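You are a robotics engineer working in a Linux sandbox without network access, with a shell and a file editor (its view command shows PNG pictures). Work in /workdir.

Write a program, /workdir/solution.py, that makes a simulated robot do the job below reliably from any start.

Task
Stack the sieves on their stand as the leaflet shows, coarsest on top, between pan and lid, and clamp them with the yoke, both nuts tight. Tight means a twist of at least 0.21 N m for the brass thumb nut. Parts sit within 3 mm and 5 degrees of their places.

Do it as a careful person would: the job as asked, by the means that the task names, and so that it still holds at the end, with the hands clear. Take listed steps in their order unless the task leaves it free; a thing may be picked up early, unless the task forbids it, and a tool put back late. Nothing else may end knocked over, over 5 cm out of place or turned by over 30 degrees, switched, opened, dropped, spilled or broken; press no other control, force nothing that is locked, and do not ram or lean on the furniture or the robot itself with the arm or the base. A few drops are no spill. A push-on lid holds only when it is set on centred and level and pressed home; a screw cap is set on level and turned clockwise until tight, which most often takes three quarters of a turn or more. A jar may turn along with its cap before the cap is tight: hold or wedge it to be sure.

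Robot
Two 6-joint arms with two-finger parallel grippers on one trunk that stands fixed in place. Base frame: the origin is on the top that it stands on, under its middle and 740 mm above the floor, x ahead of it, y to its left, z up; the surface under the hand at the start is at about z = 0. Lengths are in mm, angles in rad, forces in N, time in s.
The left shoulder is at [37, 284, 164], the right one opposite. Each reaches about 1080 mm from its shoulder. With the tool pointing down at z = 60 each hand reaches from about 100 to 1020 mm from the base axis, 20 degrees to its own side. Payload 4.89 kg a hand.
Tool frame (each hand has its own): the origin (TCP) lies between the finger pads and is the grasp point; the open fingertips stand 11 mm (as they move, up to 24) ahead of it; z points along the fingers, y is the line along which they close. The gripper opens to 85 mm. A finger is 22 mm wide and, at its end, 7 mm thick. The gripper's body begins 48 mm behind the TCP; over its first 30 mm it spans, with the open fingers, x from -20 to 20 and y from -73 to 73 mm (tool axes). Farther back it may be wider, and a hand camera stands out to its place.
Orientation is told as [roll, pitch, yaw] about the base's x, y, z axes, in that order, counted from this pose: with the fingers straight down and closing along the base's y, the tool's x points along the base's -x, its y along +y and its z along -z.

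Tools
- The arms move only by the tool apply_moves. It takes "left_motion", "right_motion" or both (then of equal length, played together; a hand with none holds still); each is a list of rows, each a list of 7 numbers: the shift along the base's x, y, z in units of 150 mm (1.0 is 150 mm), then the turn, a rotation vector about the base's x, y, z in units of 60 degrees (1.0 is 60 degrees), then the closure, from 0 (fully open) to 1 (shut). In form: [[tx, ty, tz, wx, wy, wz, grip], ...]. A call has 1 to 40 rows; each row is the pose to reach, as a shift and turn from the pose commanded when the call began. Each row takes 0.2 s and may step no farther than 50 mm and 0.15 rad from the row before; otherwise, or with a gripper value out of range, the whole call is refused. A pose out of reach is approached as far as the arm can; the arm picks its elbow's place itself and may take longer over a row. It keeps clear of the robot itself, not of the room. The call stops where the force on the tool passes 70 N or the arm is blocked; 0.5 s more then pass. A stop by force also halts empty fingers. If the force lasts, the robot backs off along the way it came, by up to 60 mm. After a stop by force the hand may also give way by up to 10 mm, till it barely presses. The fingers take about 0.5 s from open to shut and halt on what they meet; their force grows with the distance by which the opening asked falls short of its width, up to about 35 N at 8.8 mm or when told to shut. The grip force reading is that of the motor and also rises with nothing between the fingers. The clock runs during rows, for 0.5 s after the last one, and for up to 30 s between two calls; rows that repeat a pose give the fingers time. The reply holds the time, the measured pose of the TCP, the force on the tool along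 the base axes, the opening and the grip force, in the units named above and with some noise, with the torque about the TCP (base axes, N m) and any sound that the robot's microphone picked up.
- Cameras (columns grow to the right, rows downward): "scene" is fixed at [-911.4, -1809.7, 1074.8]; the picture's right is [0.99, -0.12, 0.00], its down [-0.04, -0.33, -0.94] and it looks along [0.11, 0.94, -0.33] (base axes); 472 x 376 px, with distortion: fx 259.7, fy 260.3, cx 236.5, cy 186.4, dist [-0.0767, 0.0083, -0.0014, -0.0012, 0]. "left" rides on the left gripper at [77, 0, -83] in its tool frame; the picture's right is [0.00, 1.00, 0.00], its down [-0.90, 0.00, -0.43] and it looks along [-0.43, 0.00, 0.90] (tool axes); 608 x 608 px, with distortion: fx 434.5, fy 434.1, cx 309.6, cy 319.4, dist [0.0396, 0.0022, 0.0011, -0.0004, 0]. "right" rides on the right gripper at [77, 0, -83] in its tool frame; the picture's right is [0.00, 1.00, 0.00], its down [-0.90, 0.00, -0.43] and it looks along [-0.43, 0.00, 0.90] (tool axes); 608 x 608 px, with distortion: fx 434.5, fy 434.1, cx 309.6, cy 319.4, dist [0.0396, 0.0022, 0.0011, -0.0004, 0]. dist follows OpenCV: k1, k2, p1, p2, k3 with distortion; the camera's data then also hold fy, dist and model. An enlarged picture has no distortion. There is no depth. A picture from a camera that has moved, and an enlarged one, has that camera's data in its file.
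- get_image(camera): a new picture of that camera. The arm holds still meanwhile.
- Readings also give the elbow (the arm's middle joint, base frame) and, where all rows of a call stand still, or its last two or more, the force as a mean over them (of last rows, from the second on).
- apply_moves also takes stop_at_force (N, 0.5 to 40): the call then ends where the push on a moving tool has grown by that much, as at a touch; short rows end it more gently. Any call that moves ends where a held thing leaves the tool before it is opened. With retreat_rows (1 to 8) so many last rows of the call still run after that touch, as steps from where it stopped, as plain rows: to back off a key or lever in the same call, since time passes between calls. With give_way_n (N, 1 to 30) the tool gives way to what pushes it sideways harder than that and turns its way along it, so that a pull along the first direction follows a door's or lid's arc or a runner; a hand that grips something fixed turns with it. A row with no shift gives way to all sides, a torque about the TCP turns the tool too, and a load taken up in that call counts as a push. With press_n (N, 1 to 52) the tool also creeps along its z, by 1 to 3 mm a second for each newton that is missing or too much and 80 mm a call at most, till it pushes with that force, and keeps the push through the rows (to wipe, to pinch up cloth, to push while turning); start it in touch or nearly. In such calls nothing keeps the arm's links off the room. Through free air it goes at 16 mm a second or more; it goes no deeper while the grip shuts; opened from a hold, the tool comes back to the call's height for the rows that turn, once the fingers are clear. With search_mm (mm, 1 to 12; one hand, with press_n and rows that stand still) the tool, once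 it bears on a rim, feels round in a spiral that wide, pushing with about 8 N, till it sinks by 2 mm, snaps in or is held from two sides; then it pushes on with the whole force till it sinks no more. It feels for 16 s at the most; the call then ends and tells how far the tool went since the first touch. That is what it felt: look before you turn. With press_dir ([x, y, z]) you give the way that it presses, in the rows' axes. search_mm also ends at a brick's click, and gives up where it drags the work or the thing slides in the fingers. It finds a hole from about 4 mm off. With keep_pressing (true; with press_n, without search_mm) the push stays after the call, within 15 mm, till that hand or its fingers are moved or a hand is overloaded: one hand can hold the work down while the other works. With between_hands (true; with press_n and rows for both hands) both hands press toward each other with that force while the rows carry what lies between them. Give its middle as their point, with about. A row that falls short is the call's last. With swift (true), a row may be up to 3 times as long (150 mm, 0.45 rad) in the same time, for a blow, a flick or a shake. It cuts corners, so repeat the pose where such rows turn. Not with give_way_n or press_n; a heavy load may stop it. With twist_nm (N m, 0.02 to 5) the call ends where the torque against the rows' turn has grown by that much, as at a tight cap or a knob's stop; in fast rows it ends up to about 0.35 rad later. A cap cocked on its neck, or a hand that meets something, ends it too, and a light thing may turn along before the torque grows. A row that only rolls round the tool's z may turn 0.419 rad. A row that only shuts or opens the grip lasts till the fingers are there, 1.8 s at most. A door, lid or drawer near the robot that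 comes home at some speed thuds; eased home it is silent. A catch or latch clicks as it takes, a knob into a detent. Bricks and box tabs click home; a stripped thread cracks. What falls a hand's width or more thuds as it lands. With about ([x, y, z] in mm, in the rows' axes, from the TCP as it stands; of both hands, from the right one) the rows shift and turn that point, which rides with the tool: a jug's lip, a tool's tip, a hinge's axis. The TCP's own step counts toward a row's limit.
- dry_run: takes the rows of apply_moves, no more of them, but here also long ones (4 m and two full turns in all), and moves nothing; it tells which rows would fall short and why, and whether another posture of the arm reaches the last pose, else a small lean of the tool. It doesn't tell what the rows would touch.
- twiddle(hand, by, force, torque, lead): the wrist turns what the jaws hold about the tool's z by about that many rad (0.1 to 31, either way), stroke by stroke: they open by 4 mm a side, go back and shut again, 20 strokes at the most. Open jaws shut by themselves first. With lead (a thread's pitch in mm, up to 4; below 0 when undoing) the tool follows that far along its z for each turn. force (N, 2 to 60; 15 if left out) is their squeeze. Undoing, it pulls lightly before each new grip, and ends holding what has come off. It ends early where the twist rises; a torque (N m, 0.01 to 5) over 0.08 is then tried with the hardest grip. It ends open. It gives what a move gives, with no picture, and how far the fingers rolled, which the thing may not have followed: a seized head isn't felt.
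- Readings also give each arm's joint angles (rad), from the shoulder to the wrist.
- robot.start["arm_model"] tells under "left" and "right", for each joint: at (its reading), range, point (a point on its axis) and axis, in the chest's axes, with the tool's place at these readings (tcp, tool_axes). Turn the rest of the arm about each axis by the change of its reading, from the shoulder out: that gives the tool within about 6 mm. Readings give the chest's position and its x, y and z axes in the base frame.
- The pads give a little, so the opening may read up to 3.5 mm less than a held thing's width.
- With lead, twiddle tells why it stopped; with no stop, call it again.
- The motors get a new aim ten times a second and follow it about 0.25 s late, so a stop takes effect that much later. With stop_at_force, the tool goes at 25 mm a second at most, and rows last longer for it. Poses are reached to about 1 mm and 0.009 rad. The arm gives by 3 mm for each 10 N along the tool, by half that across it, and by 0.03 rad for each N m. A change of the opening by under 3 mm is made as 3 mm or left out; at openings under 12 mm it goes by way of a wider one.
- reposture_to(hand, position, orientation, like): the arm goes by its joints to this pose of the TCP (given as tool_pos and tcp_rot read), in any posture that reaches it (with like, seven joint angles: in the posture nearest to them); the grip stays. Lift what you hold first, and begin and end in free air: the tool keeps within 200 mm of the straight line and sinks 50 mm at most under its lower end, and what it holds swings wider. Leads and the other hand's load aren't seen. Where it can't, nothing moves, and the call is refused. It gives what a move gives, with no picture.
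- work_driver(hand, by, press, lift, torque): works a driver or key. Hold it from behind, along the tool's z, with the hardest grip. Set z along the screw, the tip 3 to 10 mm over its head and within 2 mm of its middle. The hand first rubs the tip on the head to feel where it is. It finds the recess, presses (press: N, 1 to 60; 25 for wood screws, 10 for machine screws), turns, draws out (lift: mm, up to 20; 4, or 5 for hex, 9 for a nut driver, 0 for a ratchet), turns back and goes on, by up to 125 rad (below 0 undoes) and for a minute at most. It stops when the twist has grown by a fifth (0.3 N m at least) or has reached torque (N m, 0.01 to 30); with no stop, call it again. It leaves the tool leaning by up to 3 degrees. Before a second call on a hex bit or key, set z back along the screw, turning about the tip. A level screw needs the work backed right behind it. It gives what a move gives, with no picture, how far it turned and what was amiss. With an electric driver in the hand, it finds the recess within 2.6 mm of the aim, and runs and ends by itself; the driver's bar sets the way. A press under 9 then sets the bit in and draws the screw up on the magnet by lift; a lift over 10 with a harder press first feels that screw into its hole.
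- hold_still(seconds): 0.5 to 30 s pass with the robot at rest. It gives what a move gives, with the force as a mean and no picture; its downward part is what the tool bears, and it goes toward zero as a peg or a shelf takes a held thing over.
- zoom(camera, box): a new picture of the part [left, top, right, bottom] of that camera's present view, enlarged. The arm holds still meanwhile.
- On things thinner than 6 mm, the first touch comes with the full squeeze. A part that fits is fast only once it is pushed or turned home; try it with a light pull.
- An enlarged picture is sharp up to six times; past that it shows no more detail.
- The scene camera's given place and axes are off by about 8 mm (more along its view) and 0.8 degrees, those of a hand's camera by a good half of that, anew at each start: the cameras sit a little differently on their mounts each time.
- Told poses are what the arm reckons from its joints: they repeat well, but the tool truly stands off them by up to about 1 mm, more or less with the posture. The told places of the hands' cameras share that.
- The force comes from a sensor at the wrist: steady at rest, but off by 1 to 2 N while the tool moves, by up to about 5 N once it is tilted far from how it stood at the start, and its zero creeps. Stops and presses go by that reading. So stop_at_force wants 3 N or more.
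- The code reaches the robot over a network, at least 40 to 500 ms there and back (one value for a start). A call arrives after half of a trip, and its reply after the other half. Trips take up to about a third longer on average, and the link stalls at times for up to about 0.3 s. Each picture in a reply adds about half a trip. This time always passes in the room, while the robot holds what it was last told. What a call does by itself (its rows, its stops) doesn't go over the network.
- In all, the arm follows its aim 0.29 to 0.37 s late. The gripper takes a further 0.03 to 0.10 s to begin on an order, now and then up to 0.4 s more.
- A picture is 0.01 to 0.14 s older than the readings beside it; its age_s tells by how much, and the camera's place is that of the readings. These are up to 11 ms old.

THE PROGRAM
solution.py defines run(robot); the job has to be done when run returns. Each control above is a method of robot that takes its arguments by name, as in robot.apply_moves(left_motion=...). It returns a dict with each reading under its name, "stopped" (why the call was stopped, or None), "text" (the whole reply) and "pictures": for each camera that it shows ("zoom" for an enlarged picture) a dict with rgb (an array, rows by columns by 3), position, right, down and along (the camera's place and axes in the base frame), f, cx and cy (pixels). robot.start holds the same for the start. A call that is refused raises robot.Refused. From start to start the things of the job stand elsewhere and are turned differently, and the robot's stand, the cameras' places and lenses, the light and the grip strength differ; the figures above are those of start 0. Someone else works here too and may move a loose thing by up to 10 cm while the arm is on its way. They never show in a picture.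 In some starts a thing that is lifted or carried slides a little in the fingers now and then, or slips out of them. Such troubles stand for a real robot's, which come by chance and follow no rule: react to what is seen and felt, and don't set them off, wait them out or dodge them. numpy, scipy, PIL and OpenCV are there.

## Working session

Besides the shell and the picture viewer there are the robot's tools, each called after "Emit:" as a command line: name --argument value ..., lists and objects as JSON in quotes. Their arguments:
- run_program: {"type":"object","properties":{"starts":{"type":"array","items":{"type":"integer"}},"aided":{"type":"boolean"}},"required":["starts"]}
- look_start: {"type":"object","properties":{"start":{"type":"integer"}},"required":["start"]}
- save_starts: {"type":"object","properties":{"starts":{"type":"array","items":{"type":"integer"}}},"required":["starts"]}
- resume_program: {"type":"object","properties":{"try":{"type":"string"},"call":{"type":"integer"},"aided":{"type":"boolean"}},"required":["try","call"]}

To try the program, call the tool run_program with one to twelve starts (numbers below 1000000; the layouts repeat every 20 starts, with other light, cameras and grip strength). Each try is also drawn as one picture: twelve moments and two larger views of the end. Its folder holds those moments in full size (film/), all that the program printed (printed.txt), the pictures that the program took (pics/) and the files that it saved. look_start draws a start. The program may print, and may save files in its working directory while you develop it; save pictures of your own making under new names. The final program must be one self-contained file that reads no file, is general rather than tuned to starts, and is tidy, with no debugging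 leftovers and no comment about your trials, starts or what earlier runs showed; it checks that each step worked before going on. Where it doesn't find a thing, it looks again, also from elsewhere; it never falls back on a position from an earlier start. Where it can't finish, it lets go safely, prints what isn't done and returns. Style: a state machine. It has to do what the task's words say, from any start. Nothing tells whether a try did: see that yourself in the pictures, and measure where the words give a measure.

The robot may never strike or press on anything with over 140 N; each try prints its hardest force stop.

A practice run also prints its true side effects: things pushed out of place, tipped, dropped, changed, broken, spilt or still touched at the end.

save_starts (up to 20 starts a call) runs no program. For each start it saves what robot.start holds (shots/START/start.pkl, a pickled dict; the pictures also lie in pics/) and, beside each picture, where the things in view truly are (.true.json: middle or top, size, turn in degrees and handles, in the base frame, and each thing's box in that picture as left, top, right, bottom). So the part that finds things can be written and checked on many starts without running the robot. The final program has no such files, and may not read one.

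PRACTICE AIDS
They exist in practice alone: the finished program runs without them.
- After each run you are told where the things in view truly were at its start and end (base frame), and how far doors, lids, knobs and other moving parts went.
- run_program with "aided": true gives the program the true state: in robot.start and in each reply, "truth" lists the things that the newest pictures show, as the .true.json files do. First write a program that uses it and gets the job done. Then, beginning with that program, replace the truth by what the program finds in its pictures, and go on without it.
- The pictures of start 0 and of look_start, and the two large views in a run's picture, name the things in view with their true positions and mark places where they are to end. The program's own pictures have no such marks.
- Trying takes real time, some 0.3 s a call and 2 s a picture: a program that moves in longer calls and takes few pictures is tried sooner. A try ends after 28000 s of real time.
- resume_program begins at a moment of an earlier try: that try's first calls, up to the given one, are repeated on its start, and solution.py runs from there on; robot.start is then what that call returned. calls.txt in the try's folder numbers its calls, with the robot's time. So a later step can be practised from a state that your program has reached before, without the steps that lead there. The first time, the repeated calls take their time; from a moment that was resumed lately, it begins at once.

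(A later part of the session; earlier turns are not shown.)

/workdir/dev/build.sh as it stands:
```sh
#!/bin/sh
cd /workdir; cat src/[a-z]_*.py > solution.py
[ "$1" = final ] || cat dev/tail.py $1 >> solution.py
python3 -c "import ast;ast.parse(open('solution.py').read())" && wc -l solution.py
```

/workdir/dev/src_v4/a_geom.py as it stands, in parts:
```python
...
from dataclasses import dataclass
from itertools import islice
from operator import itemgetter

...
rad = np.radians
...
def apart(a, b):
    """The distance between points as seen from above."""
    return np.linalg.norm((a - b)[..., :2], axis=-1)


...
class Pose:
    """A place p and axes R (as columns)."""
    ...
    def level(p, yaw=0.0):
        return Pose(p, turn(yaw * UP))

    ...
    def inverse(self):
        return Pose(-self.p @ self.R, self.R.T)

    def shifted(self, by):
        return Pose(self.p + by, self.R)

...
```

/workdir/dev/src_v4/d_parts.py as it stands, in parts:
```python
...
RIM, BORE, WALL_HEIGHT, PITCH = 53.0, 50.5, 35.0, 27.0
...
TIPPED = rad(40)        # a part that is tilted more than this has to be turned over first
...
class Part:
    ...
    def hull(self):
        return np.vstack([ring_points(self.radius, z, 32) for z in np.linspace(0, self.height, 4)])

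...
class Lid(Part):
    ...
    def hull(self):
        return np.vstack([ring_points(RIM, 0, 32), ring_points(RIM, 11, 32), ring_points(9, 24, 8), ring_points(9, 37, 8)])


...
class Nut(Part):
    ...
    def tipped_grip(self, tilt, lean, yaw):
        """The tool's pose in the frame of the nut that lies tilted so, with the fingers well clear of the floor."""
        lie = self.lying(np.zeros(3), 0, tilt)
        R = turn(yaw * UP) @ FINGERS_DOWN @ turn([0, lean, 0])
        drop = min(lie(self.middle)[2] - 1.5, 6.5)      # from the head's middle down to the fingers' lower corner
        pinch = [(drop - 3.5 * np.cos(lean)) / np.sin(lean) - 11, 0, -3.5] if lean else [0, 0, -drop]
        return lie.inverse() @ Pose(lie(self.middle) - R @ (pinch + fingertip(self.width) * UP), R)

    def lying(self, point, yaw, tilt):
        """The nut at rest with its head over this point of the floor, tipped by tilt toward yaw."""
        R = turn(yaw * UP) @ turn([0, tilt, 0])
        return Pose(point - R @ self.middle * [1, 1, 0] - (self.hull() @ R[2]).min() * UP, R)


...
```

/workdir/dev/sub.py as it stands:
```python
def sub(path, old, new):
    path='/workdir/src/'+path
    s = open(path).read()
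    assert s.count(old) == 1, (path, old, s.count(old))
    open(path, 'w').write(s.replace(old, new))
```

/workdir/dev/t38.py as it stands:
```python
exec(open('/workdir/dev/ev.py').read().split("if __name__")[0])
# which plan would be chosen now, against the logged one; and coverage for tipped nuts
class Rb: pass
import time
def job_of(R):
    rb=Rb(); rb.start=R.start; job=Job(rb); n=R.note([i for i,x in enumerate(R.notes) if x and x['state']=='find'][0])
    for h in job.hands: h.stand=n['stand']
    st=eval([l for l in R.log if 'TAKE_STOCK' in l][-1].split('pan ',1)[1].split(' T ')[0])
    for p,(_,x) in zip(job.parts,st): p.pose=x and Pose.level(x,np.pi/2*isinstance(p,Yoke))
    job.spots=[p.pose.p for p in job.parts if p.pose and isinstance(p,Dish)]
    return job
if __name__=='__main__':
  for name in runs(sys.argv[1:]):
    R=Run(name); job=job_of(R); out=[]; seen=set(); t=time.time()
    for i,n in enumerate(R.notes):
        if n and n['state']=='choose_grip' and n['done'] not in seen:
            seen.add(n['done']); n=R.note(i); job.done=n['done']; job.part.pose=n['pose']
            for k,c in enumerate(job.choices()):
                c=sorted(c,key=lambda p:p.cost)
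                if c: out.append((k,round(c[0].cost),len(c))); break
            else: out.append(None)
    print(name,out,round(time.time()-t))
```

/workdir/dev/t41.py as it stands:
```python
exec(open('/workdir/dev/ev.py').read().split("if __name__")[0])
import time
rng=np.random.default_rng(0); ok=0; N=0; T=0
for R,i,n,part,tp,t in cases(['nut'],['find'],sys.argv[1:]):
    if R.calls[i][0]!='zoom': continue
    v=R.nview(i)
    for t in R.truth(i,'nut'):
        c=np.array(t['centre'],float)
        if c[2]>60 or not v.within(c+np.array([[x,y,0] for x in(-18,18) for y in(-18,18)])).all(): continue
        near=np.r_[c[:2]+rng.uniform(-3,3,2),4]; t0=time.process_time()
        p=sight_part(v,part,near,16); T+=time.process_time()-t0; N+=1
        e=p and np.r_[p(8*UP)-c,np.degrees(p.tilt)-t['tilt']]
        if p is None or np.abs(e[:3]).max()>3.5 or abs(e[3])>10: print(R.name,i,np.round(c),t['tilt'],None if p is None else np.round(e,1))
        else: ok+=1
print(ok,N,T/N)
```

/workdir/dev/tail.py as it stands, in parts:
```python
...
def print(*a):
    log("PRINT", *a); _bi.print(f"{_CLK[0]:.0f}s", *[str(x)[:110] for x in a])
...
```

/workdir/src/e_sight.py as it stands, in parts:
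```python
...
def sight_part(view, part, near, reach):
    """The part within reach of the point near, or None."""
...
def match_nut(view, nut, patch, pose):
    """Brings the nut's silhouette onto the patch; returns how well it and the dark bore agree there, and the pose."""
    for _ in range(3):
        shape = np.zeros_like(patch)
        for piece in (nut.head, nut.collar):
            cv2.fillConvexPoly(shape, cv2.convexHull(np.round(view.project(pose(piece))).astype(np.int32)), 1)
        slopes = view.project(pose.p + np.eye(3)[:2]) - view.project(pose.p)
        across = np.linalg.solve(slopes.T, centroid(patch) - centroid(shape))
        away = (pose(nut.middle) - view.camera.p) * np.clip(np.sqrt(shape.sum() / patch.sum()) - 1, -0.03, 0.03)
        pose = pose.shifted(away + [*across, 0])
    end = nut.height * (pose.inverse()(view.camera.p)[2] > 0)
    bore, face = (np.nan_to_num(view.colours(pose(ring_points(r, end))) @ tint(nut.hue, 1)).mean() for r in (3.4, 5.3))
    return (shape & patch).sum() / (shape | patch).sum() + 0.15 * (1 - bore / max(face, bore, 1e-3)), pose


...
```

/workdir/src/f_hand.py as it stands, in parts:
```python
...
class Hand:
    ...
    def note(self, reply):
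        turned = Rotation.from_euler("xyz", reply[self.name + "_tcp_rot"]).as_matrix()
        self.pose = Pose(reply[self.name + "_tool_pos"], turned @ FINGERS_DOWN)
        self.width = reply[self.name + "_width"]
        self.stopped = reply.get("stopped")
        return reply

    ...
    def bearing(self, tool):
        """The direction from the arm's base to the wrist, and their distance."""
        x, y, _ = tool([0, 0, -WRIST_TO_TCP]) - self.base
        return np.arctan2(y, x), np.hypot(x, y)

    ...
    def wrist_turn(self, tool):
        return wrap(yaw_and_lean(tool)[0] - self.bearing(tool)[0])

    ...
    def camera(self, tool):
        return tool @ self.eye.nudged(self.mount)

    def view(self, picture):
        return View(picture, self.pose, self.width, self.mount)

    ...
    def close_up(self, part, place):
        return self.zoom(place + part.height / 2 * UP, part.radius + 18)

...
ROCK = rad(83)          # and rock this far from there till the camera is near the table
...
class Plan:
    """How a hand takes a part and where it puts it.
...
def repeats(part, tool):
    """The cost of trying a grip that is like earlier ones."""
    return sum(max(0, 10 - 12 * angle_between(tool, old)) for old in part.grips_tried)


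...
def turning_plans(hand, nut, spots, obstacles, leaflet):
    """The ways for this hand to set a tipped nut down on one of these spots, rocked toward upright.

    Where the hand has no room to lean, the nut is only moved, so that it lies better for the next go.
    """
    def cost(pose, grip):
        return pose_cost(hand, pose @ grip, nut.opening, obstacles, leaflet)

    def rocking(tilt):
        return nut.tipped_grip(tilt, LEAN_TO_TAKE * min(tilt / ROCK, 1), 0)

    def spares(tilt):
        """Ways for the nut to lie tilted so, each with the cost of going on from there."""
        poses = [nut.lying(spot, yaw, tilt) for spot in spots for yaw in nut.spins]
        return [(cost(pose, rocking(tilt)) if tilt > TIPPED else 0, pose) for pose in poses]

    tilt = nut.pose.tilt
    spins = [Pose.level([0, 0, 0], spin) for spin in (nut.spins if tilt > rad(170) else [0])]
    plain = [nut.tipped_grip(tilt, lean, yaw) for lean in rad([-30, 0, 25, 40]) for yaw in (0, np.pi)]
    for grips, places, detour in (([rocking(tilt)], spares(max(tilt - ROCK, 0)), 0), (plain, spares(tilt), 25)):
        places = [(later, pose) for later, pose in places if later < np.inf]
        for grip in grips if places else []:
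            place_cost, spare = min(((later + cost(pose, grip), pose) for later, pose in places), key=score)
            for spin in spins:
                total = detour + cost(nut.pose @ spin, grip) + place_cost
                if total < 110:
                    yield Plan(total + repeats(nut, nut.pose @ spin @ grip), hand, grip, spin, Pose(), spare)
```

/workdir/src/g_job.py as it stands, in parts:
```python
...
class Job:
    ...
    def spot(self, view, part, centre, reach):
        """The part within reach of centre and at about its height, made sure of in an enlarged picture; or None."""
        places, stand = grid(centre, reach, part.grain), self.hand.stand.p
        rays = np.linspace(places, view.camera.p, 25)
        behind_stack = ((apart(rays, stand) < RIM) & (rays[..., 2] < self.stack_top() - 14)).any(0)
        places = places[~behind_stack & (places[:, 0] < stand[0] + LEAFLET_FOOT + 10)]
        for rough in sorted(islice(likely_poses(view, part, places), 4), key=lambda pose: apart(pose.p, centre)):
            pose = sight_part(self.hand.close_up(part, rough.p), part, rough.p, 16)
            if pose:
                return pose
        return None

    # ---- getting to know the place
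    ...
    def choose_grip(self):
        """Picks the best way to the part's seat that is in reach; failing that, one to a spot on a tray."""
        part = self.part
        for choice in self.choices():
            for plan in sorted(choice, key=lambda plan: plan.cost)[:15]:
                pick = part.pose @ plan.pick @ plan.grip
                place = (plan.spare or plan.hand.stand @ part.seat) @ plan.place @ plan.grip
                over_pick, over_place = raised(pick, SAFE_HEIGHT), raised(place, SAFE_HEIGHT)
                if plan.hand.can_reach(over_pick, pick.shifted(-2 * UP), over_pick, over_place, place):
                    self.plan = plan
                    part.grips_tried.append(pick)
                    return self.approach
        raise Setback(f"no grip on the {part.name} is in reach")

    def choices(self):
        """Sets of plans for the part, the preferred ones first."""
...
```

```bash
cd /workdir && awk '$1>495' runs/020_start111/log.txt | grep -v "sight_base\|RECHECK" | cut -c1-260 | head -90
```

```text
 498.3 #363 PRINT DROP 2 220 [ 378. -322.  220.] tries 1 [([160.0, -424.0, 8.0], 71.0, 180), ([51.0, -292.0, 13.0], -157.0, 90)]
 501.1 #367     .sight_part first nut near [ 162. -424.    4.] [ 156.1 -422.4    4.7] yaw -60.0 tilt 140.0
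 506.3 #379     .sight_part first nut near [ 161. -426.    4.] [ 161.  -425.2    4. ] yaw 0.0 tilt 0.0
 515.7 #394     .sight_part first nut near [ 251. -118.  204.] None
 515.7 #395     .sight_part first nut near [ 381. -126.  204.] None
 521.1 #399     .sight_part first nut near [ 339. -118.  204.] [ 349.  -125.4  203.2] yaw 120.0 tilt 90.0
 525.8 #403     .sight_part first nut near [387. -85. 203.] None
 525.8 #404     .sight_part first nut near [380. -83.  25.] None
 525.8 #405     .sight_part first nut near [269. -96. 204.] [257.5 -97.1 203.1] yaw 75.0 tilt 90.0
 525.8 #405 FIND first nut [257.5 -97.1 203.1] yaw 75.0 tilt 90.0 T [] cpu 14.9
 525.8 #406 CHOOSE_GRIP first nut right cost 44.3 pick 0 lean 65 spare [302.1 171.3  15.8] yaw 96.0 tilt 90.0 T [] cpu 1.8
 536.3 #409 APPROACH first nut [257.5 -97.1 203.1] yaw 75.0 tilt 90.0 T [([51.0, -292.0, 13.0], -157.0, 90)] cpu 0.2
 536.3 #409 PRINT approach the first nut isn't where it was
 537.8 #410 RECOVER first nut  T [([51.0, -292.0, 13.0], -157.0, 90)] cpu 0.0
 541.4 #414     .sight_part first nut near [222. -72. 203.] None
 541.4 #415     .sight_part first nut near [208. -66. 203.] None
 541.4 #416     .sight_part first nut near [391. -87.   4.] None
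 541.4 #417     .sight_part first nut near [352.  49.   4.] None
 541.4 #418     .sight_part first nut near [  65. -300.    4.] [  57.6 -296.8   21.5] yaw 112.5 tilt 90.0
 556.1 #422     .sight_part first nut near [  44. -301.   22.] None
 556.1 #423     .sight_part first nut near [  52. -301.    4.] [  63.1 -300.7   -2.7] yaw 112.5 tilt 90.0
 556.1 #423 FIND first nut [  63.1 -300.7   -2.7] yaw 112.5 tilt 90.0 T [([51.0, -292.0, 13.0], -157.0, 90)] cpu 15.2
 565.5 #429     .sight_part yoke near [321. -34. 196.] [320.9 -34.5 195.8] yaw -94.2 tilt 0.0
 565.5 #430 CHOOSE_GRIP first nut right cost 33.6 pick 0 lean 50 spare [302.1 171.3  15.8] yaw 96.0 tilt 90.0 T [] cpu 1.9
 575.1 #433 APPROACH first nut [  56.3 -301.1   11.9] yaw 112.5 tilt 90.0 T [([160.0, -424.0, 8.0], 71.0, 180), ([51.0, -292.0, 13.0], -157.0, 90)] cpu 0.2
 580.4 #436 GRIP first nut held [ 0.1 -0.2  0.5] [-0.2  0.1 -0.2] at [  56.3 -301.1   11.9] yaw 112.5 tilt 90.0 w 28.0 T [([160.0, -424.0, 8.0], 71.0, 180), ([52.0, -292.0, 13.0], -157.0, 90)] cpu 0.0
 595.9 #441    apply_moves {'stop_at_force': 5} stopped in row 18 (right hand): the force on the tool changed by as much as was asked; the commanded pose now lies on the row's line, as far along as the tool got [300.1, 191.8, 35.5] F [-0.4, 0.3, -0.4] w 28.0 [
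 597.1 #442 SET_ASIDE first nut  T [([160.0, -424.0, 8.0], 71.0, 180), ([301.0, 182.0, 17.0], -173.0, 90)] cpu 0.0
 606.7 #448     .sight_part first nut near [287. 176.  16.] [296.5 175.1  28.6] yaw 97.5 tilt 90.0
 606.7 #448 FIND first nut [296.5 175.1  28.6] yaw 97.5 tilt 90.0 T [([160.0, -424.0, 8.0], 71.0, 180), ([301.0, 182.0, 17.0], -173.0, 90)] cpu 2.2
 613.1 #454     .sight_part yoke near [318. -31. 196.] [318.5 -31.6 195. ] yaw -94.0 tilt 0.0
 613.1 #455 CHOOSE_GRIP first nut left cost 34.0 pick 0 lean 90 spare [308.  325.9  20.9] yaw -132.0 tilt 90.0 T [([160.0, -424.0, 8.0], 71.0, 180), ([301.0, 182.0, 17.0], -173.0, 90)] cpu 2.5
 621.5 #458 APPROACH first nut [301.  175.3  18.4] yaw 97.5 tilt 90.0 T [([160.0, -424.0, 8.0], 71.0, 180), ([301.0, 182.0, 17.0], -173.0, 90)] cpu 0.2
 627.1 #461 GRIP first nut held [-0.3 -0.3 -0.6] [ 0.  -0.1 -0. ] at [301.  175.3  18.4] yaw 97.5 tilt 90.0 w 28.0 T [([160.0, -424.0, 8.0], 71.0, 180), ([301.0, 182.0, 17.0], -173.0, 90)] cpu 0.0
 642.4 #466    apply_moves {'stop_at_force': 5} stopped in row 19 (left hand): the force on the tool changed by as much as was asked; the commanded pose now lies on the row's line, as far along as the tool got [299.9, 317.9, 35.2] F [0.9, 0.5, 0.5] w 28.0 []
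 643.7 #467 SET_ASIDE first nut  T [([160.0, -424.0, 8.0], 71.0, 180), ([303.0, 322.0, 17.0], -42.0, 90)] cpu 0.0
 648.3 #472     .sight_part first nut near [294. 319.  19.] [308.2 328.7  18.2] yaw -135.0 tilt 90.0
 648.3 #472 FIND first nut [308.2 328.7  18.2] yaw -135.0 tilt 90.0 T [([160.0, -424.0, 8.0], 71.0, 180), ([303.0, 322.0, 17.0], -42.0, 90)] cpu 2.2
 655.6 #478     .sight_part yoke near [318. -31. 196.] [318.4 -31.7 195.4] yaw -94.1 tilt 0.0
 655.6 #480 CHOOSE_GRIP first nut left cost 34.4 pick 0 lean 90 spare [290.6 322.2  20.9] yaw -24.0 tilt 90.0 T [([160.0, -424.0, 8.0], 71.0, 180), ([303.0, 322.0, 17.0], -42.0, 90)] cpu 1.8
 664.7 #483 APPROACH first nut [308.4 327.9  16.1] yaw -135.0 tilt 90.0 T [([160.0, -424.0, 8.0], 71.0, 180), ([303.0, 322.0, 17.0], -42.0, 90)] cpu 0.2
 670.3 #486 GRIP first nut held [-0.4  0.1 -0.6] [-0.1  0.1  0. ] at [308.4 327.9  16.1] yaw -135.0 tilt 90.0 w 28.0 T [([160.0, -424.0, 8.0], 71.0, 180), ([303.0, 322.0, 17.0], -43.0, 90)] cpu 0.0
 685.2 #491    apply_moves {'stop_at_force': 5} stopped in row 19 (left hand): the force on the tool changed by as much as was asked; the commanded pose now lies on the row's line, as far along as the tool got [299.8, 317.5, 33.0] F [0.3, 0.4, 1.1] w 28.0 []
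 686.4 #492 SET_ASIDE first nut  T [([160.0, -424.0, 8.0], 71.0, 180), ([299.0, 318.0, 17.0], 68.0, 90)] cpu 0.0
 690.3 #497     .sight_part first nut near [291. 319.  16.] [289.5 322.5  18.5] yaw -22.5 tilt 90.0
 690.3 #497 FIND first nut [289.5 322.5  18.5] yaw -22.5 tilt 90.0 T [([160.0, -424.0, 8.0], 71.0, 180), ([299.0, 318.0, 17.0], 68.0, 90)] cpu 1.9
 697.0 #503     .sight_part yoke near [318. -31. 196.] [318.6 -31.4 195.2] yaw -94.1 tilt 0.0
 697.0 #505 CHOOSE_GRIP first nut left cost 31.7 pick 0 lean 50 spare [290.6 322.2  20.9] yaw -24.0 tilt 90.0 T [([160.0, -424.0, 8.0], 71.0, 180), ([299.0, 318.0, 17.0], 68.0, 90)] cpu 1.5
 704.0 #508 APPROACH first nut [290.5 322.4  25. ] yaw -22.5 tilt 90.0 T [([160.0, -424.0, 8.0], 71.0, 180), ([299.0, 318.0, 17.0], 68.0, 90)] cpu 0.2
 709.4 #511 GRIP first nut  T [([160.0, -424.0, 8.0], 71.0, 180), ([299.0, 319.0, 17.0], 71.0, 90)] cpu 0.0
 709.4 #511 PRINT grip the fingers closed to 25.2 mm, not on the first nut
 712.9 #513 RECOVER first nut  T [([160.0, -424.0, 8.0], 71.0, 180), ([299.0, 319.0, 17.0], 72.0, 90)] cpu 0.0
 715.5 #517     .sight_part first nut near [287. 322.  25.] [290.  322.6  17.3] yaw -15.0 tilt 90.0
 715.5 #517 FIND first nut [290.  322.6  17.3] yaw -15.0 tilt 90.0 T [([160.0, -424.0, 8.0], 71.0, 180), ([299.0, 319.0, 17.0], 72.0, 90)] cpu 2.0
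 722.4 #523     .sight_part yoke near [318. -31. 196.] [318.5 -31.6 195.1] yaw -94.1 tilt 0.0
 722.4 #525 CHOOSE_GRIP first nut left cost 33.2 pick 0 lean 90 spare [290.6 322.2  20.9] yaw -24.0 tilt 90.0 T [([160.0, -424.0, 8.0], 71.0, 180), ([299.0, 319.0, 17.0], 72.0, 90)] cpu 1.9
 730.1 #528 APPROACH first nut [289.7 322.3  16.9] yaw -15.0 tilt 90.0 T [([160.0, -424.0, 8.0], 71.0, 180), ([299.0, 319.0, 17.0], 72.0, 90)] cpu 0.2
 734.9 #531 GRIP first nut held [0.  0.2 0.1] [ 0.2 -0.2 -0.2] at [289.7 322.3  16.9] yaw -15.0 tilt 90.0 w 28.0 T [([160.0, -424.0, 8.0], 71.0, 180), ([299.0, 320.0, 17.0], 72.0, 90)] cpu 0.0
 747.4 #536    apply_moves {'stop_at_force': 5} stopped in row 19 (left hand): the force on the tool changed by as much as was asked; the commanded pose now lies on the row's line, as far along as the tool got [301.0, 317.9, 34.4] F [0.7, 0.2, 0.6] w 28.0 []
 748.6 #537 SET_ASIDE first nut  T [([160.0, -424.0, 8.0], 71.0, 180), ([300.0, 319.0, 17.0], 64.0, 90)] cpu 0.0
 752.6 #542     .sight_part first nut near [289. 318.  17.] [291.5 323.3  16.7] yaw -22.5 tilt 90.0
 752.6 #542 FIND first nut [291.5 323.3  16.7] yaw -22.5 tilt 90.0 T [([160.0, -424.0, 8.0], 71.0, 180), ([300.0, 319.0, 17.0], 64.0, 90)] cpu 2.0
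 759.6 #548     .sight_part yoke near [318. -31. 196.] [318.2 -31.8 195.4] yaw -94.1 tilt 0.0
 759.6 #550 CHOOSE_GRIP first nut left cost 41.7 pick 0 lean 90 spare [290.6 322.2  20.9] yaw -24.0 tilt 90.0 T [([160.0, -424.0, 8.0], 71.0, 180), ([300.0, 319.0, 17.0], 64.0, 90)] cpu 1.8
 767.0 #553 APPROACH first nut [291.2 323.3  16.7] yaw -22.5 tilt 90.0 T [([160.0, -424.0, 8.0], 71.0, 180), ([300.0, 319.0, 17.0], 64.0, 90)] cpu 0.2
 772.5 #556 GRIP first nut held [ 0.3  0.4 -0.1] [-0.1  0.2 -0.1] at [291.2 323.3  16.7] yaw -22.5 tilt 90.0 w 28.3 T [([160.0, -424.0, 8.0], 71.0, 180), ([300.0, 320.0, 17.0], 64.0, 90)] cpu 0.0
 778.5 #558    apply_moves {'stop_at_force': 5} stopped in row 17 (left hand): the force on the tool changed by as much as was asked; the commanded pose now lies on the row's line, as far along as the tool got [302.0, 318.8, 33.9] F [0.7, 0.2, 0.9] w 28.0 []
 779.7 #559 SET_ASIDE first nut  T [([160.0, -424.0, 8.0], 71.0, 180), ([300.0, 320.0, 17.0], 65.0, 90)] cpu 0.0
 783.5 #564     .sight_part first nut near [294. 322.  17.] [291.5 324.4  18. ] yaw -22.5 tilt 90.0
 783.5 #564 FIND first nut [291.5 324.4  18. ] yaw -22.5 tilt 90.0 T [([160.0, -424.0, 8.0], 71.0, 180), ([300.0, 320.0, 17.0], 65.0, 90)] cpu 2.0
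 790.5 #570     .sight_part yoke near [318. -31. 196.] [318.3 -31.6 195.2] yaw -94.0 tilt 0.0
 790.5 #572 CHOOSE_GRIP first nut left cost 44.8 pick 0 lean 50 spare [290.6 322.2  20.9] yaw -24.0 tilt 90.0 T [([160.0, -424.0, 8.0], 71.0, 180), ([300.0, 320.0, 17.0], 65.0, 90)] cpu 1.8
 797.9 #575 APPROACH first nut [291.8 324.4  23.7] yaw -22.5 tilt 90.0 T [([160.0, -424.0, 8.0], 71.0, 180), ([300.0, 320.0, 17.0], 65.0, 90)] cpu 0.1
 805.2 #580 GRIP first nut held [-0.2  0.5  1.5] [-0.6  0.   0.1] at [291.8 324.4  23.7] yaw -22.5 tilt 90.0 w 25.5 T [([160.0, -424.0, 8.0], 71.0, 180), ([300.0, 321.0, 17.0], 64.0, 90)] cpu 0.0
 806.4 #581    apply_moves {} stopped in row 3 (left hand): the held thing left the tool; the commanded pose is now the measured one [310.6, 317.2, 63.1] F [0.5, -1.1, -0.4] w 0.0 []
 806.4 #581 SET_ASIDE first nut  T [([160.0, -424.0, 8.0], 71.0, 180), ([281.0, 330.0, 17.0], -9.0, 90)] cpu 0.0
 806.4 #581 PRINT set_aside the move was stopped in row 3 (left hand): the held thing left the tool; the commanded pose is now the measured one
 809.7 #583 RECOVER first nut  T [([160.0, -424.0, 8.0], 71.0, 180), ([281.0, 330.0, 17.0], -9.0, 90)] cpu 0.0
 812.4 #587     .sight_part first nut near [276. 324.  24.] [276.9 322.4  23.3] yaw 82.5 tilt 90.0
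 812.4 #587 FIND first nut [276.9 322.4  23.3] yaw 82.5 tilt 90.0 T [([160.0, -424.0, 8.0], 71.0, 180), ([281.0, 330.0, 17.0], -9.0, 90)] cpu 2.4
 819.9 #593     .sight_part yoke near [318. -31. 196.] [318.4 -31.7 195.3] yaw -94.0 tilt 0.0
 819.9 #595 CHOOSE_GRIP first nut left cost 34.5 pick 0 lean 130 spare [306.1 327.3  20.9] yaw -120.0 tilt 90.0 T [([160.0, -424.0, 8.0], 71.0, 180), ([281.0, 330.0, 17.0], -9.0, 90)] cpu 1.6
 828.9 #598 APPROACH first nut [279.5 323.2  23.3] yaw 82.5 tilt 90.0 T [([160.0, -424.0, 8.0], 71.0, 180), ([281.0, 330.0, 17.0], -9.0, 90)] cpu 0.2
 833.8 #601 GRIP first nut held [ 0.3 -0.9  0. ] [ 0.3 -0.1  0.1] at [279.5 323.2  23.3] yaw 82.5 tilt 90.0 w 27.3 T [([160.0, -424.0, 8.0], 71.0, 180), ([282.0, 330.0, 17.0], -9.0, 90)] cpu 0.0
 835.2 #602    apply_moves {} stopped in row 4 (left hand): the held thing left the tool; the commanded pose is now the measured one [280.2, 325.2, 75.3] F [0.9, -0.2, -0.6] w 0.0 []
 835.2 #602 SET_ASIDE first nut  T [([160.0, -424.0, 8.0], 71.0, 180), ([297.0, 328.0, 17.0], -8.0, 90)] cpu 0.0
 835.2 #602 PRINT set_aside the move was stopped in row 4 (left hand): the held thing left the tool; the commanded pose is now the measured one
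 838.6 #604 RECOVER first nut  T [([160.0, -424.0, 8.0], 71.0, 180), ([297.0, 328.0, 17.0], -8.0, 90)] cpu 0.0
 843.1 #608     .sight_part first nut near [279. 324.  23.] [293.  321.1  21.7] yaw 82.5 tilt 90.0
 843.1 #608 FIND first nut [293.  321.1  21.7] yaw 82.5 tilt 90.0 T [([160.0, -424.0, 8.0], 71.0, 180), ([297.0, 328.0, 17.0], -8.0, 90)] cpu 1.8
```

```bash
cd /workdir && cat > dev/t43.py <<'EOF'
exec(open('/workdir/dev/t38.py').read().split("if __name__==")[0])
R=Run('020_start111')
for i in (478,479,503,504,523,524): print(i,R.calls[i][0],R.calls[i][2]['text'][:260])
job=job_of(R); n=R.note(503); job.done=8; nut=job.part; nut.pose=n['pose']; job.parts[9].pose=None
print([np.round(s) for s in job.spots])
for c in job.choices():
    for p in sorted(c,key=lambda p:p.cost)[:4]:
        a=nut.pose@p.pick@p.grip; b=p.spare@p.place@p.grip
        print(p.hand.name,round(p.cost),np.round(p.spare.p),round(np.degrees(p.spare.tilt)),[ (round(p.hand.bearing(t)[1]),round(np.degrees(p.hand.wrist_turn(t))),np.round(t.R[:,2],2)) for t in (a,b)])
EOF
export OMP_NUM_THREADS=1; python3 dev/t43.py
```

```text
478 dry_run left hand would fall short: row 4, 5, 9 (row 4: the arm would meet the robot's body; short by 76.0 mm and 0.0 rad; no clear posture reaches the last pose from here; it does with the tool turned by [-0.175, 0.122, -0.14] rad about the base axes)
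479 dry_run every row is in reach
503 dry_run left hand would fall short: row 6 (row 6: the arm would meet the robot's body; short by 30.0 mm and 0.0 rad; no clear posture reaches the last pose from here; it does with the tool turned by [-0.175, 0.122, -0.14] rad about the base axes)
504 dry_run every row is in reach
523 dry_run left hand would fall short: row 6 (row 6: the arm would meet the robot's body; short by 30.0 mm and 0.0 rad; no clear posture reaches the last pose from here; it does with the tool turned by [-0.175, 0.122, -0.14] rad about the base axes)
524 dry_run every row is in reach
[array([ 328., -249.,    5.]), array([441., 318.,   4.]), array([ 462., -249.,    4.]), array([301., 182.,   2.]), array([440., 182.,   4.]), array([301., 318.,   7.])]
left 5 [440. 319.   5.] 7 [(458, 0, array([-0.71,  0.29, -0.64])), (262, -33, array([ 0.44, -0.32, -0.84]))]
left 32 [291. 322.  21.] 90 [(425, 0, array([-0.59,  0.25, -0.77])), (426, -1, array([-0.59,  0.26, -0.77]))]
left 32 [291. 322.  21.] 90 [(368, 0, array([-0.39,  0.16, -0.91])), (370, -1, array([-0.39,  0.17, -0.91]))]
left 32 [291. 322.  21.] 90 [(260, 0, array([ 0.,  0., -1.])), (262, -1, array([-0., -0., -1.]))]
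right 34 [302. 171.  16.] 90 [(781, -82, array([-0.59,  0.25, -0.77])), (798, 22, array([ 0.07, -0.64, -0.77]))]
right 34 [302. 171.  16.] 90 [(775, -87, array([-0.39,  0.16, -0.91])), (746, 24, array([ 0.04, -0.42, -0.91]))]
right 35 [308. 310.  21.] 90 [(776, -95, array([ 0.,  0., -1.])), (776, 60, array([ 0., -0., -1.]))]
right 35 [312. 316.  21.] 90 [(806, 74, array([ 0.59, -0.25, -0.77])), (811, -72, array([-0.63,  0.13, -0.77]))]
```

```bash
cd /workdir && python3 - <<'EOF'
exec(open('/workdir/dev/sub.py').read())
sub('f_hand.py','''        poses = [nut.lying(spot, yaw, tilt) for spot in spots for yaw in nut.spins]
        return [(cost(pose, rocking(tilt)) if tilt > TIPPED else 0, pose) for pose in poses]
''','''        poses = [nut.lying(spot, yaw, tilt) for spot in spots for yaw in nut.spins[::3]]
        return [(cost(pose, rocking(tilt)) if tilt > TIPPED else 0, pose) for pose in poses]
''')
sub('f_hand.py','''    spins = [Pose.level([0, 0, 0], spin) for spin in (nut.spins if tilt > rad(170) else [0])]
    plain = [nut.tipped_grip(tilt, lean, yaw) for lean in rad([-30, 0, 25, 40]) for yaw in (0, np.pi)]
    for grips, places, detour in (([rocking(tilt)], spares(max(tilt - ROCK, 0)), 0), (plain, spares(tilt), 25)):
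        places = [(later, pose) for later, pose in places if later < np.inf]
        for grip in grips if places else []:
            place_cost, spare = min(((later + cost(pose, grip), pose) for later, pose in places), key=score)
            for spin in spins:
                total = detour + cost(nut.pose @ spin, grip) + place_cost
                if total < 110:
                    yield Plan(total + repeats(nut, nut.pose @ spin @ grip), hand, grip, spin, Pose(), spare)
''','''    spins = [Pose.level([0, 0, 0], spin) for spin in (nut.spins[::2] if tilt > rad(170) else [0])]
    rocked, moved = spares(max(tilt - ROCK, 0)), spares(tilt)
    ways = [(rocking(tilt), rocked, 0, 6)]
    ways += [(nut.tipped_grip(tilt, lean, yaw), moved, 25, 2) for lean in rad([-30, 0, 25, 40]) for yaw in (0, np.pi)]
    for grip, ends, detour, variety in ways:
        picks = sorted(((cost(nut.pose @ spin, grip), spin) for spin in spins), key=score)[:2]
        places = sorted(((later + cost(spare, grip), spare) for later, spare in ends), key=score)[:variety]
        for (pick_cost, spin), (place_cost, spare) in product(picks, places):
            total = detour + pick_cost + place_cost
            if total < 110:
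                yield Plan(total + repeats(nut, nut.pose @ spin @ grip), hand, grip, spin, Pose(), spare)
''')
sub('a_geom.py','from itertools import islice\n','from itertools import islice, product\n')
sub('g_job.py','key=lambda plan: plan.cost)[:15]:','key=lambda plan: plan.cost)[:20]:')
sub('e_sight.py','''    end = nut.height * (pose.inverse()(view.camera.p)[2] > 0)
''','''    lowest, ray = pose(nut.hull())[:, 2].min(), pose(nut.middle) - view.camera.p
    if lowest < 14:     # it lies on the table or on a tray, which tells its distance better than its size does
        pose = pose.shifted(ray * (3 - lowest) / ray[2])
    end = nut.height * (pose.inverse()(view.camera.p)[2] > 0)
''')
sub('g_job.py','''            pose = sight_part(self.hand.close_up(part, rough.p), part, rough.p, 16)
            if pose:
                return pose
''','''            pose = sight_part(self.hand.close_up(part, rough.p), part, rough.p, 16)
            afloat = pose and pose.tilt > TIPPED and pose.p[2] > 60 and apart(pose.p, stand) > RIM
            if pose and not afloat:
                return pose
''')
EOF
export OMP_NUM_THREADS=1; python3 dev/t43.py | tail -9; python3 dev/t41.py 016 017 018 019 020 | grep -v "150. -405"; python3 dev/t39.py
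```

```text
[array([ 328., -249.,    5.]), array([441., 318.,   4.]), array([ 462., -249.,    4.]), array([301., 182.,   2.]), array([440., 182.,   4.]), array([301., 318.,   7.])]
left 5 [440. 319.   5.] 7 [(458, 0, array([-0.71,  0.29, -0.64])), (262, -33, array([ 0.44, -0.32, -0.84]))]
left 6 [440. 317.   5.] 7 [(458, 0, array([-0.71,  0.29, -0.64])), (323, 72, array([ 0.44,  0.32, -0.84]))]
left 6 [441. 319.   5.] 7 [(458, 0, array([-0.71,  0.29, -0.64])), (338, -78, array([ 0.17, -0.52, -0.84]))]
left 6 [301. 183.   3.] 7 [(458, 0, array([-0.71,  0.29, -0.64])), (303, -89, array([-0.17, -0.52, -0.84]))]
right 34 [304. 172.  16.] 90 [(781, -82, array([-0.59,  0.25, -0.77])), (782, 32, array([ 0.2 , -0.61, -0.77]))]
right 34 [304. 172.  16.] 90 [(775, -87, array([-0.39,  0.16, -0.91])), (735, 34, array([ 0.13, -0.4 , -0.91]))]
right 35 [310. 312.  21.] 90 [(781, -82, array([-0.59,  0.25, -0.77])), (842, 61, array([ 0.52, -0.38, -0.77]))]
right 35 [310. 312.  21.] 90 [(775, -87, array([-0.39,  0.16, -0.91])), (816, 65, array([ 0.34, -0.25, -0.91]))]
016_start109 459 [ 395. -521.    8.] 180 [-3.5  2.1  3.   0. ]
016_start109 460 [ 395. -521.    8.] 180 [-3.6  2.1  3.   0. ]
016_start109 461 [ 395. -521.    8.] 180 [-3.5  2.1  3.   0. ]
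016_start109 462 [ 395. -521.    8.] 180 [-3.5  2.1  3.   0. ]
016_start109 463 [ 395. -521.    8.] 180 [-3.5  2.1  3.   0. ]
016_start109 498 [ 395. -521.    8.] 180 [  -1.1    0.6    4.  -180. ]
019_start106 330 [ 231. -379.   12.] 180 [   0.9    0.7    0.  -180. ]
020_start111 378 [ 160. -424.    8.] 180 [   1.    -1.2    4.  -180. ]
020_start111 421 [  51. -292.   13.] 90 [ 1.2 -1.7  3.9  0. ]
020_start111 422 [  51. -292.   13.] 90 [ 1.2 -1.7  3.9  0. ]
020_start111 447 [301. 182.  17.] 90 [-5.6  1.  11.8  0. ]
020_start116 428 [160. 250.   8.] 0 [-0.9 -0.5  4.   0. ]
020_start116 432 [160. 250.   8.] 0 [-2.9  0.3  4.   0. ]
020_start116 565 [461. -41.  13.] 90 [-2.6  2.6  3.9  0. ]
020_start116 570 [461. -41.  13.] 90 [ 0.3 -0.2  3.9  0. ]
203 227 2.164956770533041
Still running in the background as job /tmp/bash_jobs.1000/7e5fe8a8c2d4 (pid 5859).
```

```bash
cd /workdir && sed -i 's/if lowest < 14:  /if lowest < 17:  /' src/e_sight.py; sleep 100; cat /tmp/bash_jobs.1000/7e5fe8a8c2d4/stdout | tail -48
```

```text
020_start116 570 [461. -41.  13.] 90 [ 0.3 -0.2  3.9  0. ]
203 227 2.164956770533041
017_start113 [255.33379498  10.97727228   0.        ]
[  66. -380.    0.] 90 -174 (0, 'right', 34, 4, '->', 90, array([ 275., -186.,   19.])) 1.7
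[ 131. -142.    0.] 43 38 (0, 'right', 32, 12, '->', 43, array([ 272., -200.,   10.])) 1.7
[ 100. -279.    0.] 90 114 (0, 'right', 35, 14, '->', 90, array([ 287., -202.,   19.])) 1.7
[-169. -163.    0.] 180 0 (0, 'right', 11, 44, '->', 97, array([ 287., -202.,   21.])) 2.5
[ 100. -415.    0.] 43 15 (0, 'right', 32, 10, '->', 43, array([ 272., -200.,   10.])) 1.8
[ -59. -324.    0.] 180 0 (0, 'right', 11, 36, '->', 97, array([ 287., -202.,   21.])) 1.9
[-124. -232.    0.] 90 42 (0, 'right', 35, 8, '->', 90, array([243., 198.,  16.])) 1.4
[ -28. -111.    0.] 90 173 None 3.2
[  84. -239.    0.] 180 0 (0, 'right', 12, 44, '->', 97, array([ 287., -202.,   21.])) 2.6
[-120. -213.    0.] 90 9 (0, 'right', 5, 22, '->', 7, array([ 411., -197.,    5.])) 1.7
[ -55. -300.    0.] 90 156 (0, 'right', 29, 18, '->', 7, array([ 411., -197.,    5.])) 1.8
[ -38. -269.    0.] 180 0 (0, 'right', 11, 44, '->', 97, array([ 287., -202.,   21.])) 2.4
[  50. -355.    0.] 180 0 (0, 'right', 12, 44, '->', 97, array([ 287., -202.,   21.])) 2.4
[ -86. -249.    0.] 90 -150 (0, 'right', 34, 10, '->', 90, array([ 287., -202.,   19.])) 1.7
[ 138. -189.    0.] 90 135 (0, 'right', 35, 6, '->', 90, array([ 275., -186.,   19.])) 1.8
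[-148. -356.    0.] 43 -126 (0, 'right', 39, 4, '->', 43, array([ 272., -192.,   10.])) 1.8
[  -3. -185.    0.] 90 -161 (0, 'right', 34, 16, '->', 90, array([ 275., -186.,   19.])) 1.9
[ -20. -407.    0.] 43 -147 (0, 'right', 35, 4, '->', 43, array([ 272., -192.,   10.])) 1.8
[  45. -369.    0.] 180 0 (0, 'right', 11, 44, '->', 97, array([ 287., -202.,   21.])) 2.5
[ 179. -345.    0.] 90 -142 (0, 'right', 31, 16, '->', 7, array([ 411., -197.,    5.])) 1.8
[  63. -137.    0.] 90 164 (0, 'right', 67, 2, '->', 90, array([ 287., -202.,   19.])) 2.3
[  15. -323.    0.] 90 43 (0, 'right', 4, 12, '->', 7, array([ 411., -197.,    5.])) 1.9
017_start110 [317.84100438 -33.07206131   0.        ]
[ 198. -129.    0.] 43 93 (0, 'right', 36, 22, '->', 0, array([ 461., -236.,    4.])) 1.9
[  14. -284.    0.] 90 103 (0, 'right', 34, 14, '->', 90, array([294., 157.,  16.])) 1.9
[ -17. -208.    0.] 90 155 (0, 'right', 6, 22, '->', 7, array([ 460., -237.,    5.])) 1.9
[-127. -210.    0.] 90 154 (0, 'right', 5, 22, '->', 7, array([ 460., -237.,    5.])) 2.0
[ 188. -475.    0.] 43 173 (0, 'right', 35, 8, '->', 43, array([ 324., -228.,   10.])) 1.8
[ 184. -425.    0.] 180 0 (0, 'right', 14, 44, '->', 97, array([ 335., -241.,   21.])) 2.5
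[ 159. -176.    0.] 43 -96 (0, 'right', 37, 22, '->', 0, array([ 461., -236.,    4.])) 1.8
[ 127. -138.    0.] 90 -84 (0, 'right', 6, 16, '->', 7, array([ 460., -237.,    5.])) 1.8
[  29. -316.    0.] 43 -165 (0, 'right', 34, 6, '->', 43, array([ 324., -228.,   10.])) 1.7
[ 101. -253.    0.] 180 0 (0, 'right', 13, 44, '->', 97, array([ 335., -241.,   21.])) 2.7
[  96. -474.    0.] 43 5 (0, 'right', 11, 20, '->', 0, array([ 461., -236.,    4.])) 1.8
[ 174. -456.    0.] 180 0 (0, 'right', 12, 44, '->', 97, array([ 335., -241.,   21.])) 2.2
[-145. -353.    0.] 43 168 (0, 'right', 34, 4, '->', 43, array([ 320., -231.,   10.])) 1.7
[  38. -384.    0.] 90 -93 (0, 'right', 5, 22, '->', 7, array([ 460., -237.,    5.])) 1.8
[ 159. -396.    0.] 43 -76 (0, 'right', 35, 22, '->', 0, array([ 461., -236.,    4.])) 1.8
[  47. -275.    0.] 43 111 (0, 'right', 7, 20, '->', 0, array([ 461., -236.,    4.])) 1.7
[  37. -373.    0.] 90 114 (0, 'right', 6, 22, '->', 7, array([ 460., -237.,    5.])) 1.8
[  62. -125.    0.] 90 -47 (0, 'right', 45, 14, '->', 90, array([440., 158.,  18.])) 1.8
[  34. -260.    0.] 43 -128 (0, 'right', 26, 20, '->', 0, array([ 461., -236.,    4.])) 1.8
[ -20. -143.    0.] 180 0 (0, 'right', 14, 40, '->', 97, array([ 335., -241.,   21.])) 2.7
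[ 134. -326.    0.] 180 0 (0, 'right', 13, 44, '->', 97, array([ 335., -241.,   21.])) 2.4
[ -35. -451.    0.] 180 0 (0, 'right', 12, 44, '->', 97, array([ 335., -241.,   21.])) 2.2
```

```bash
cd /workdir && sh dev/build.sh
```

```text
1680 solution.py
```

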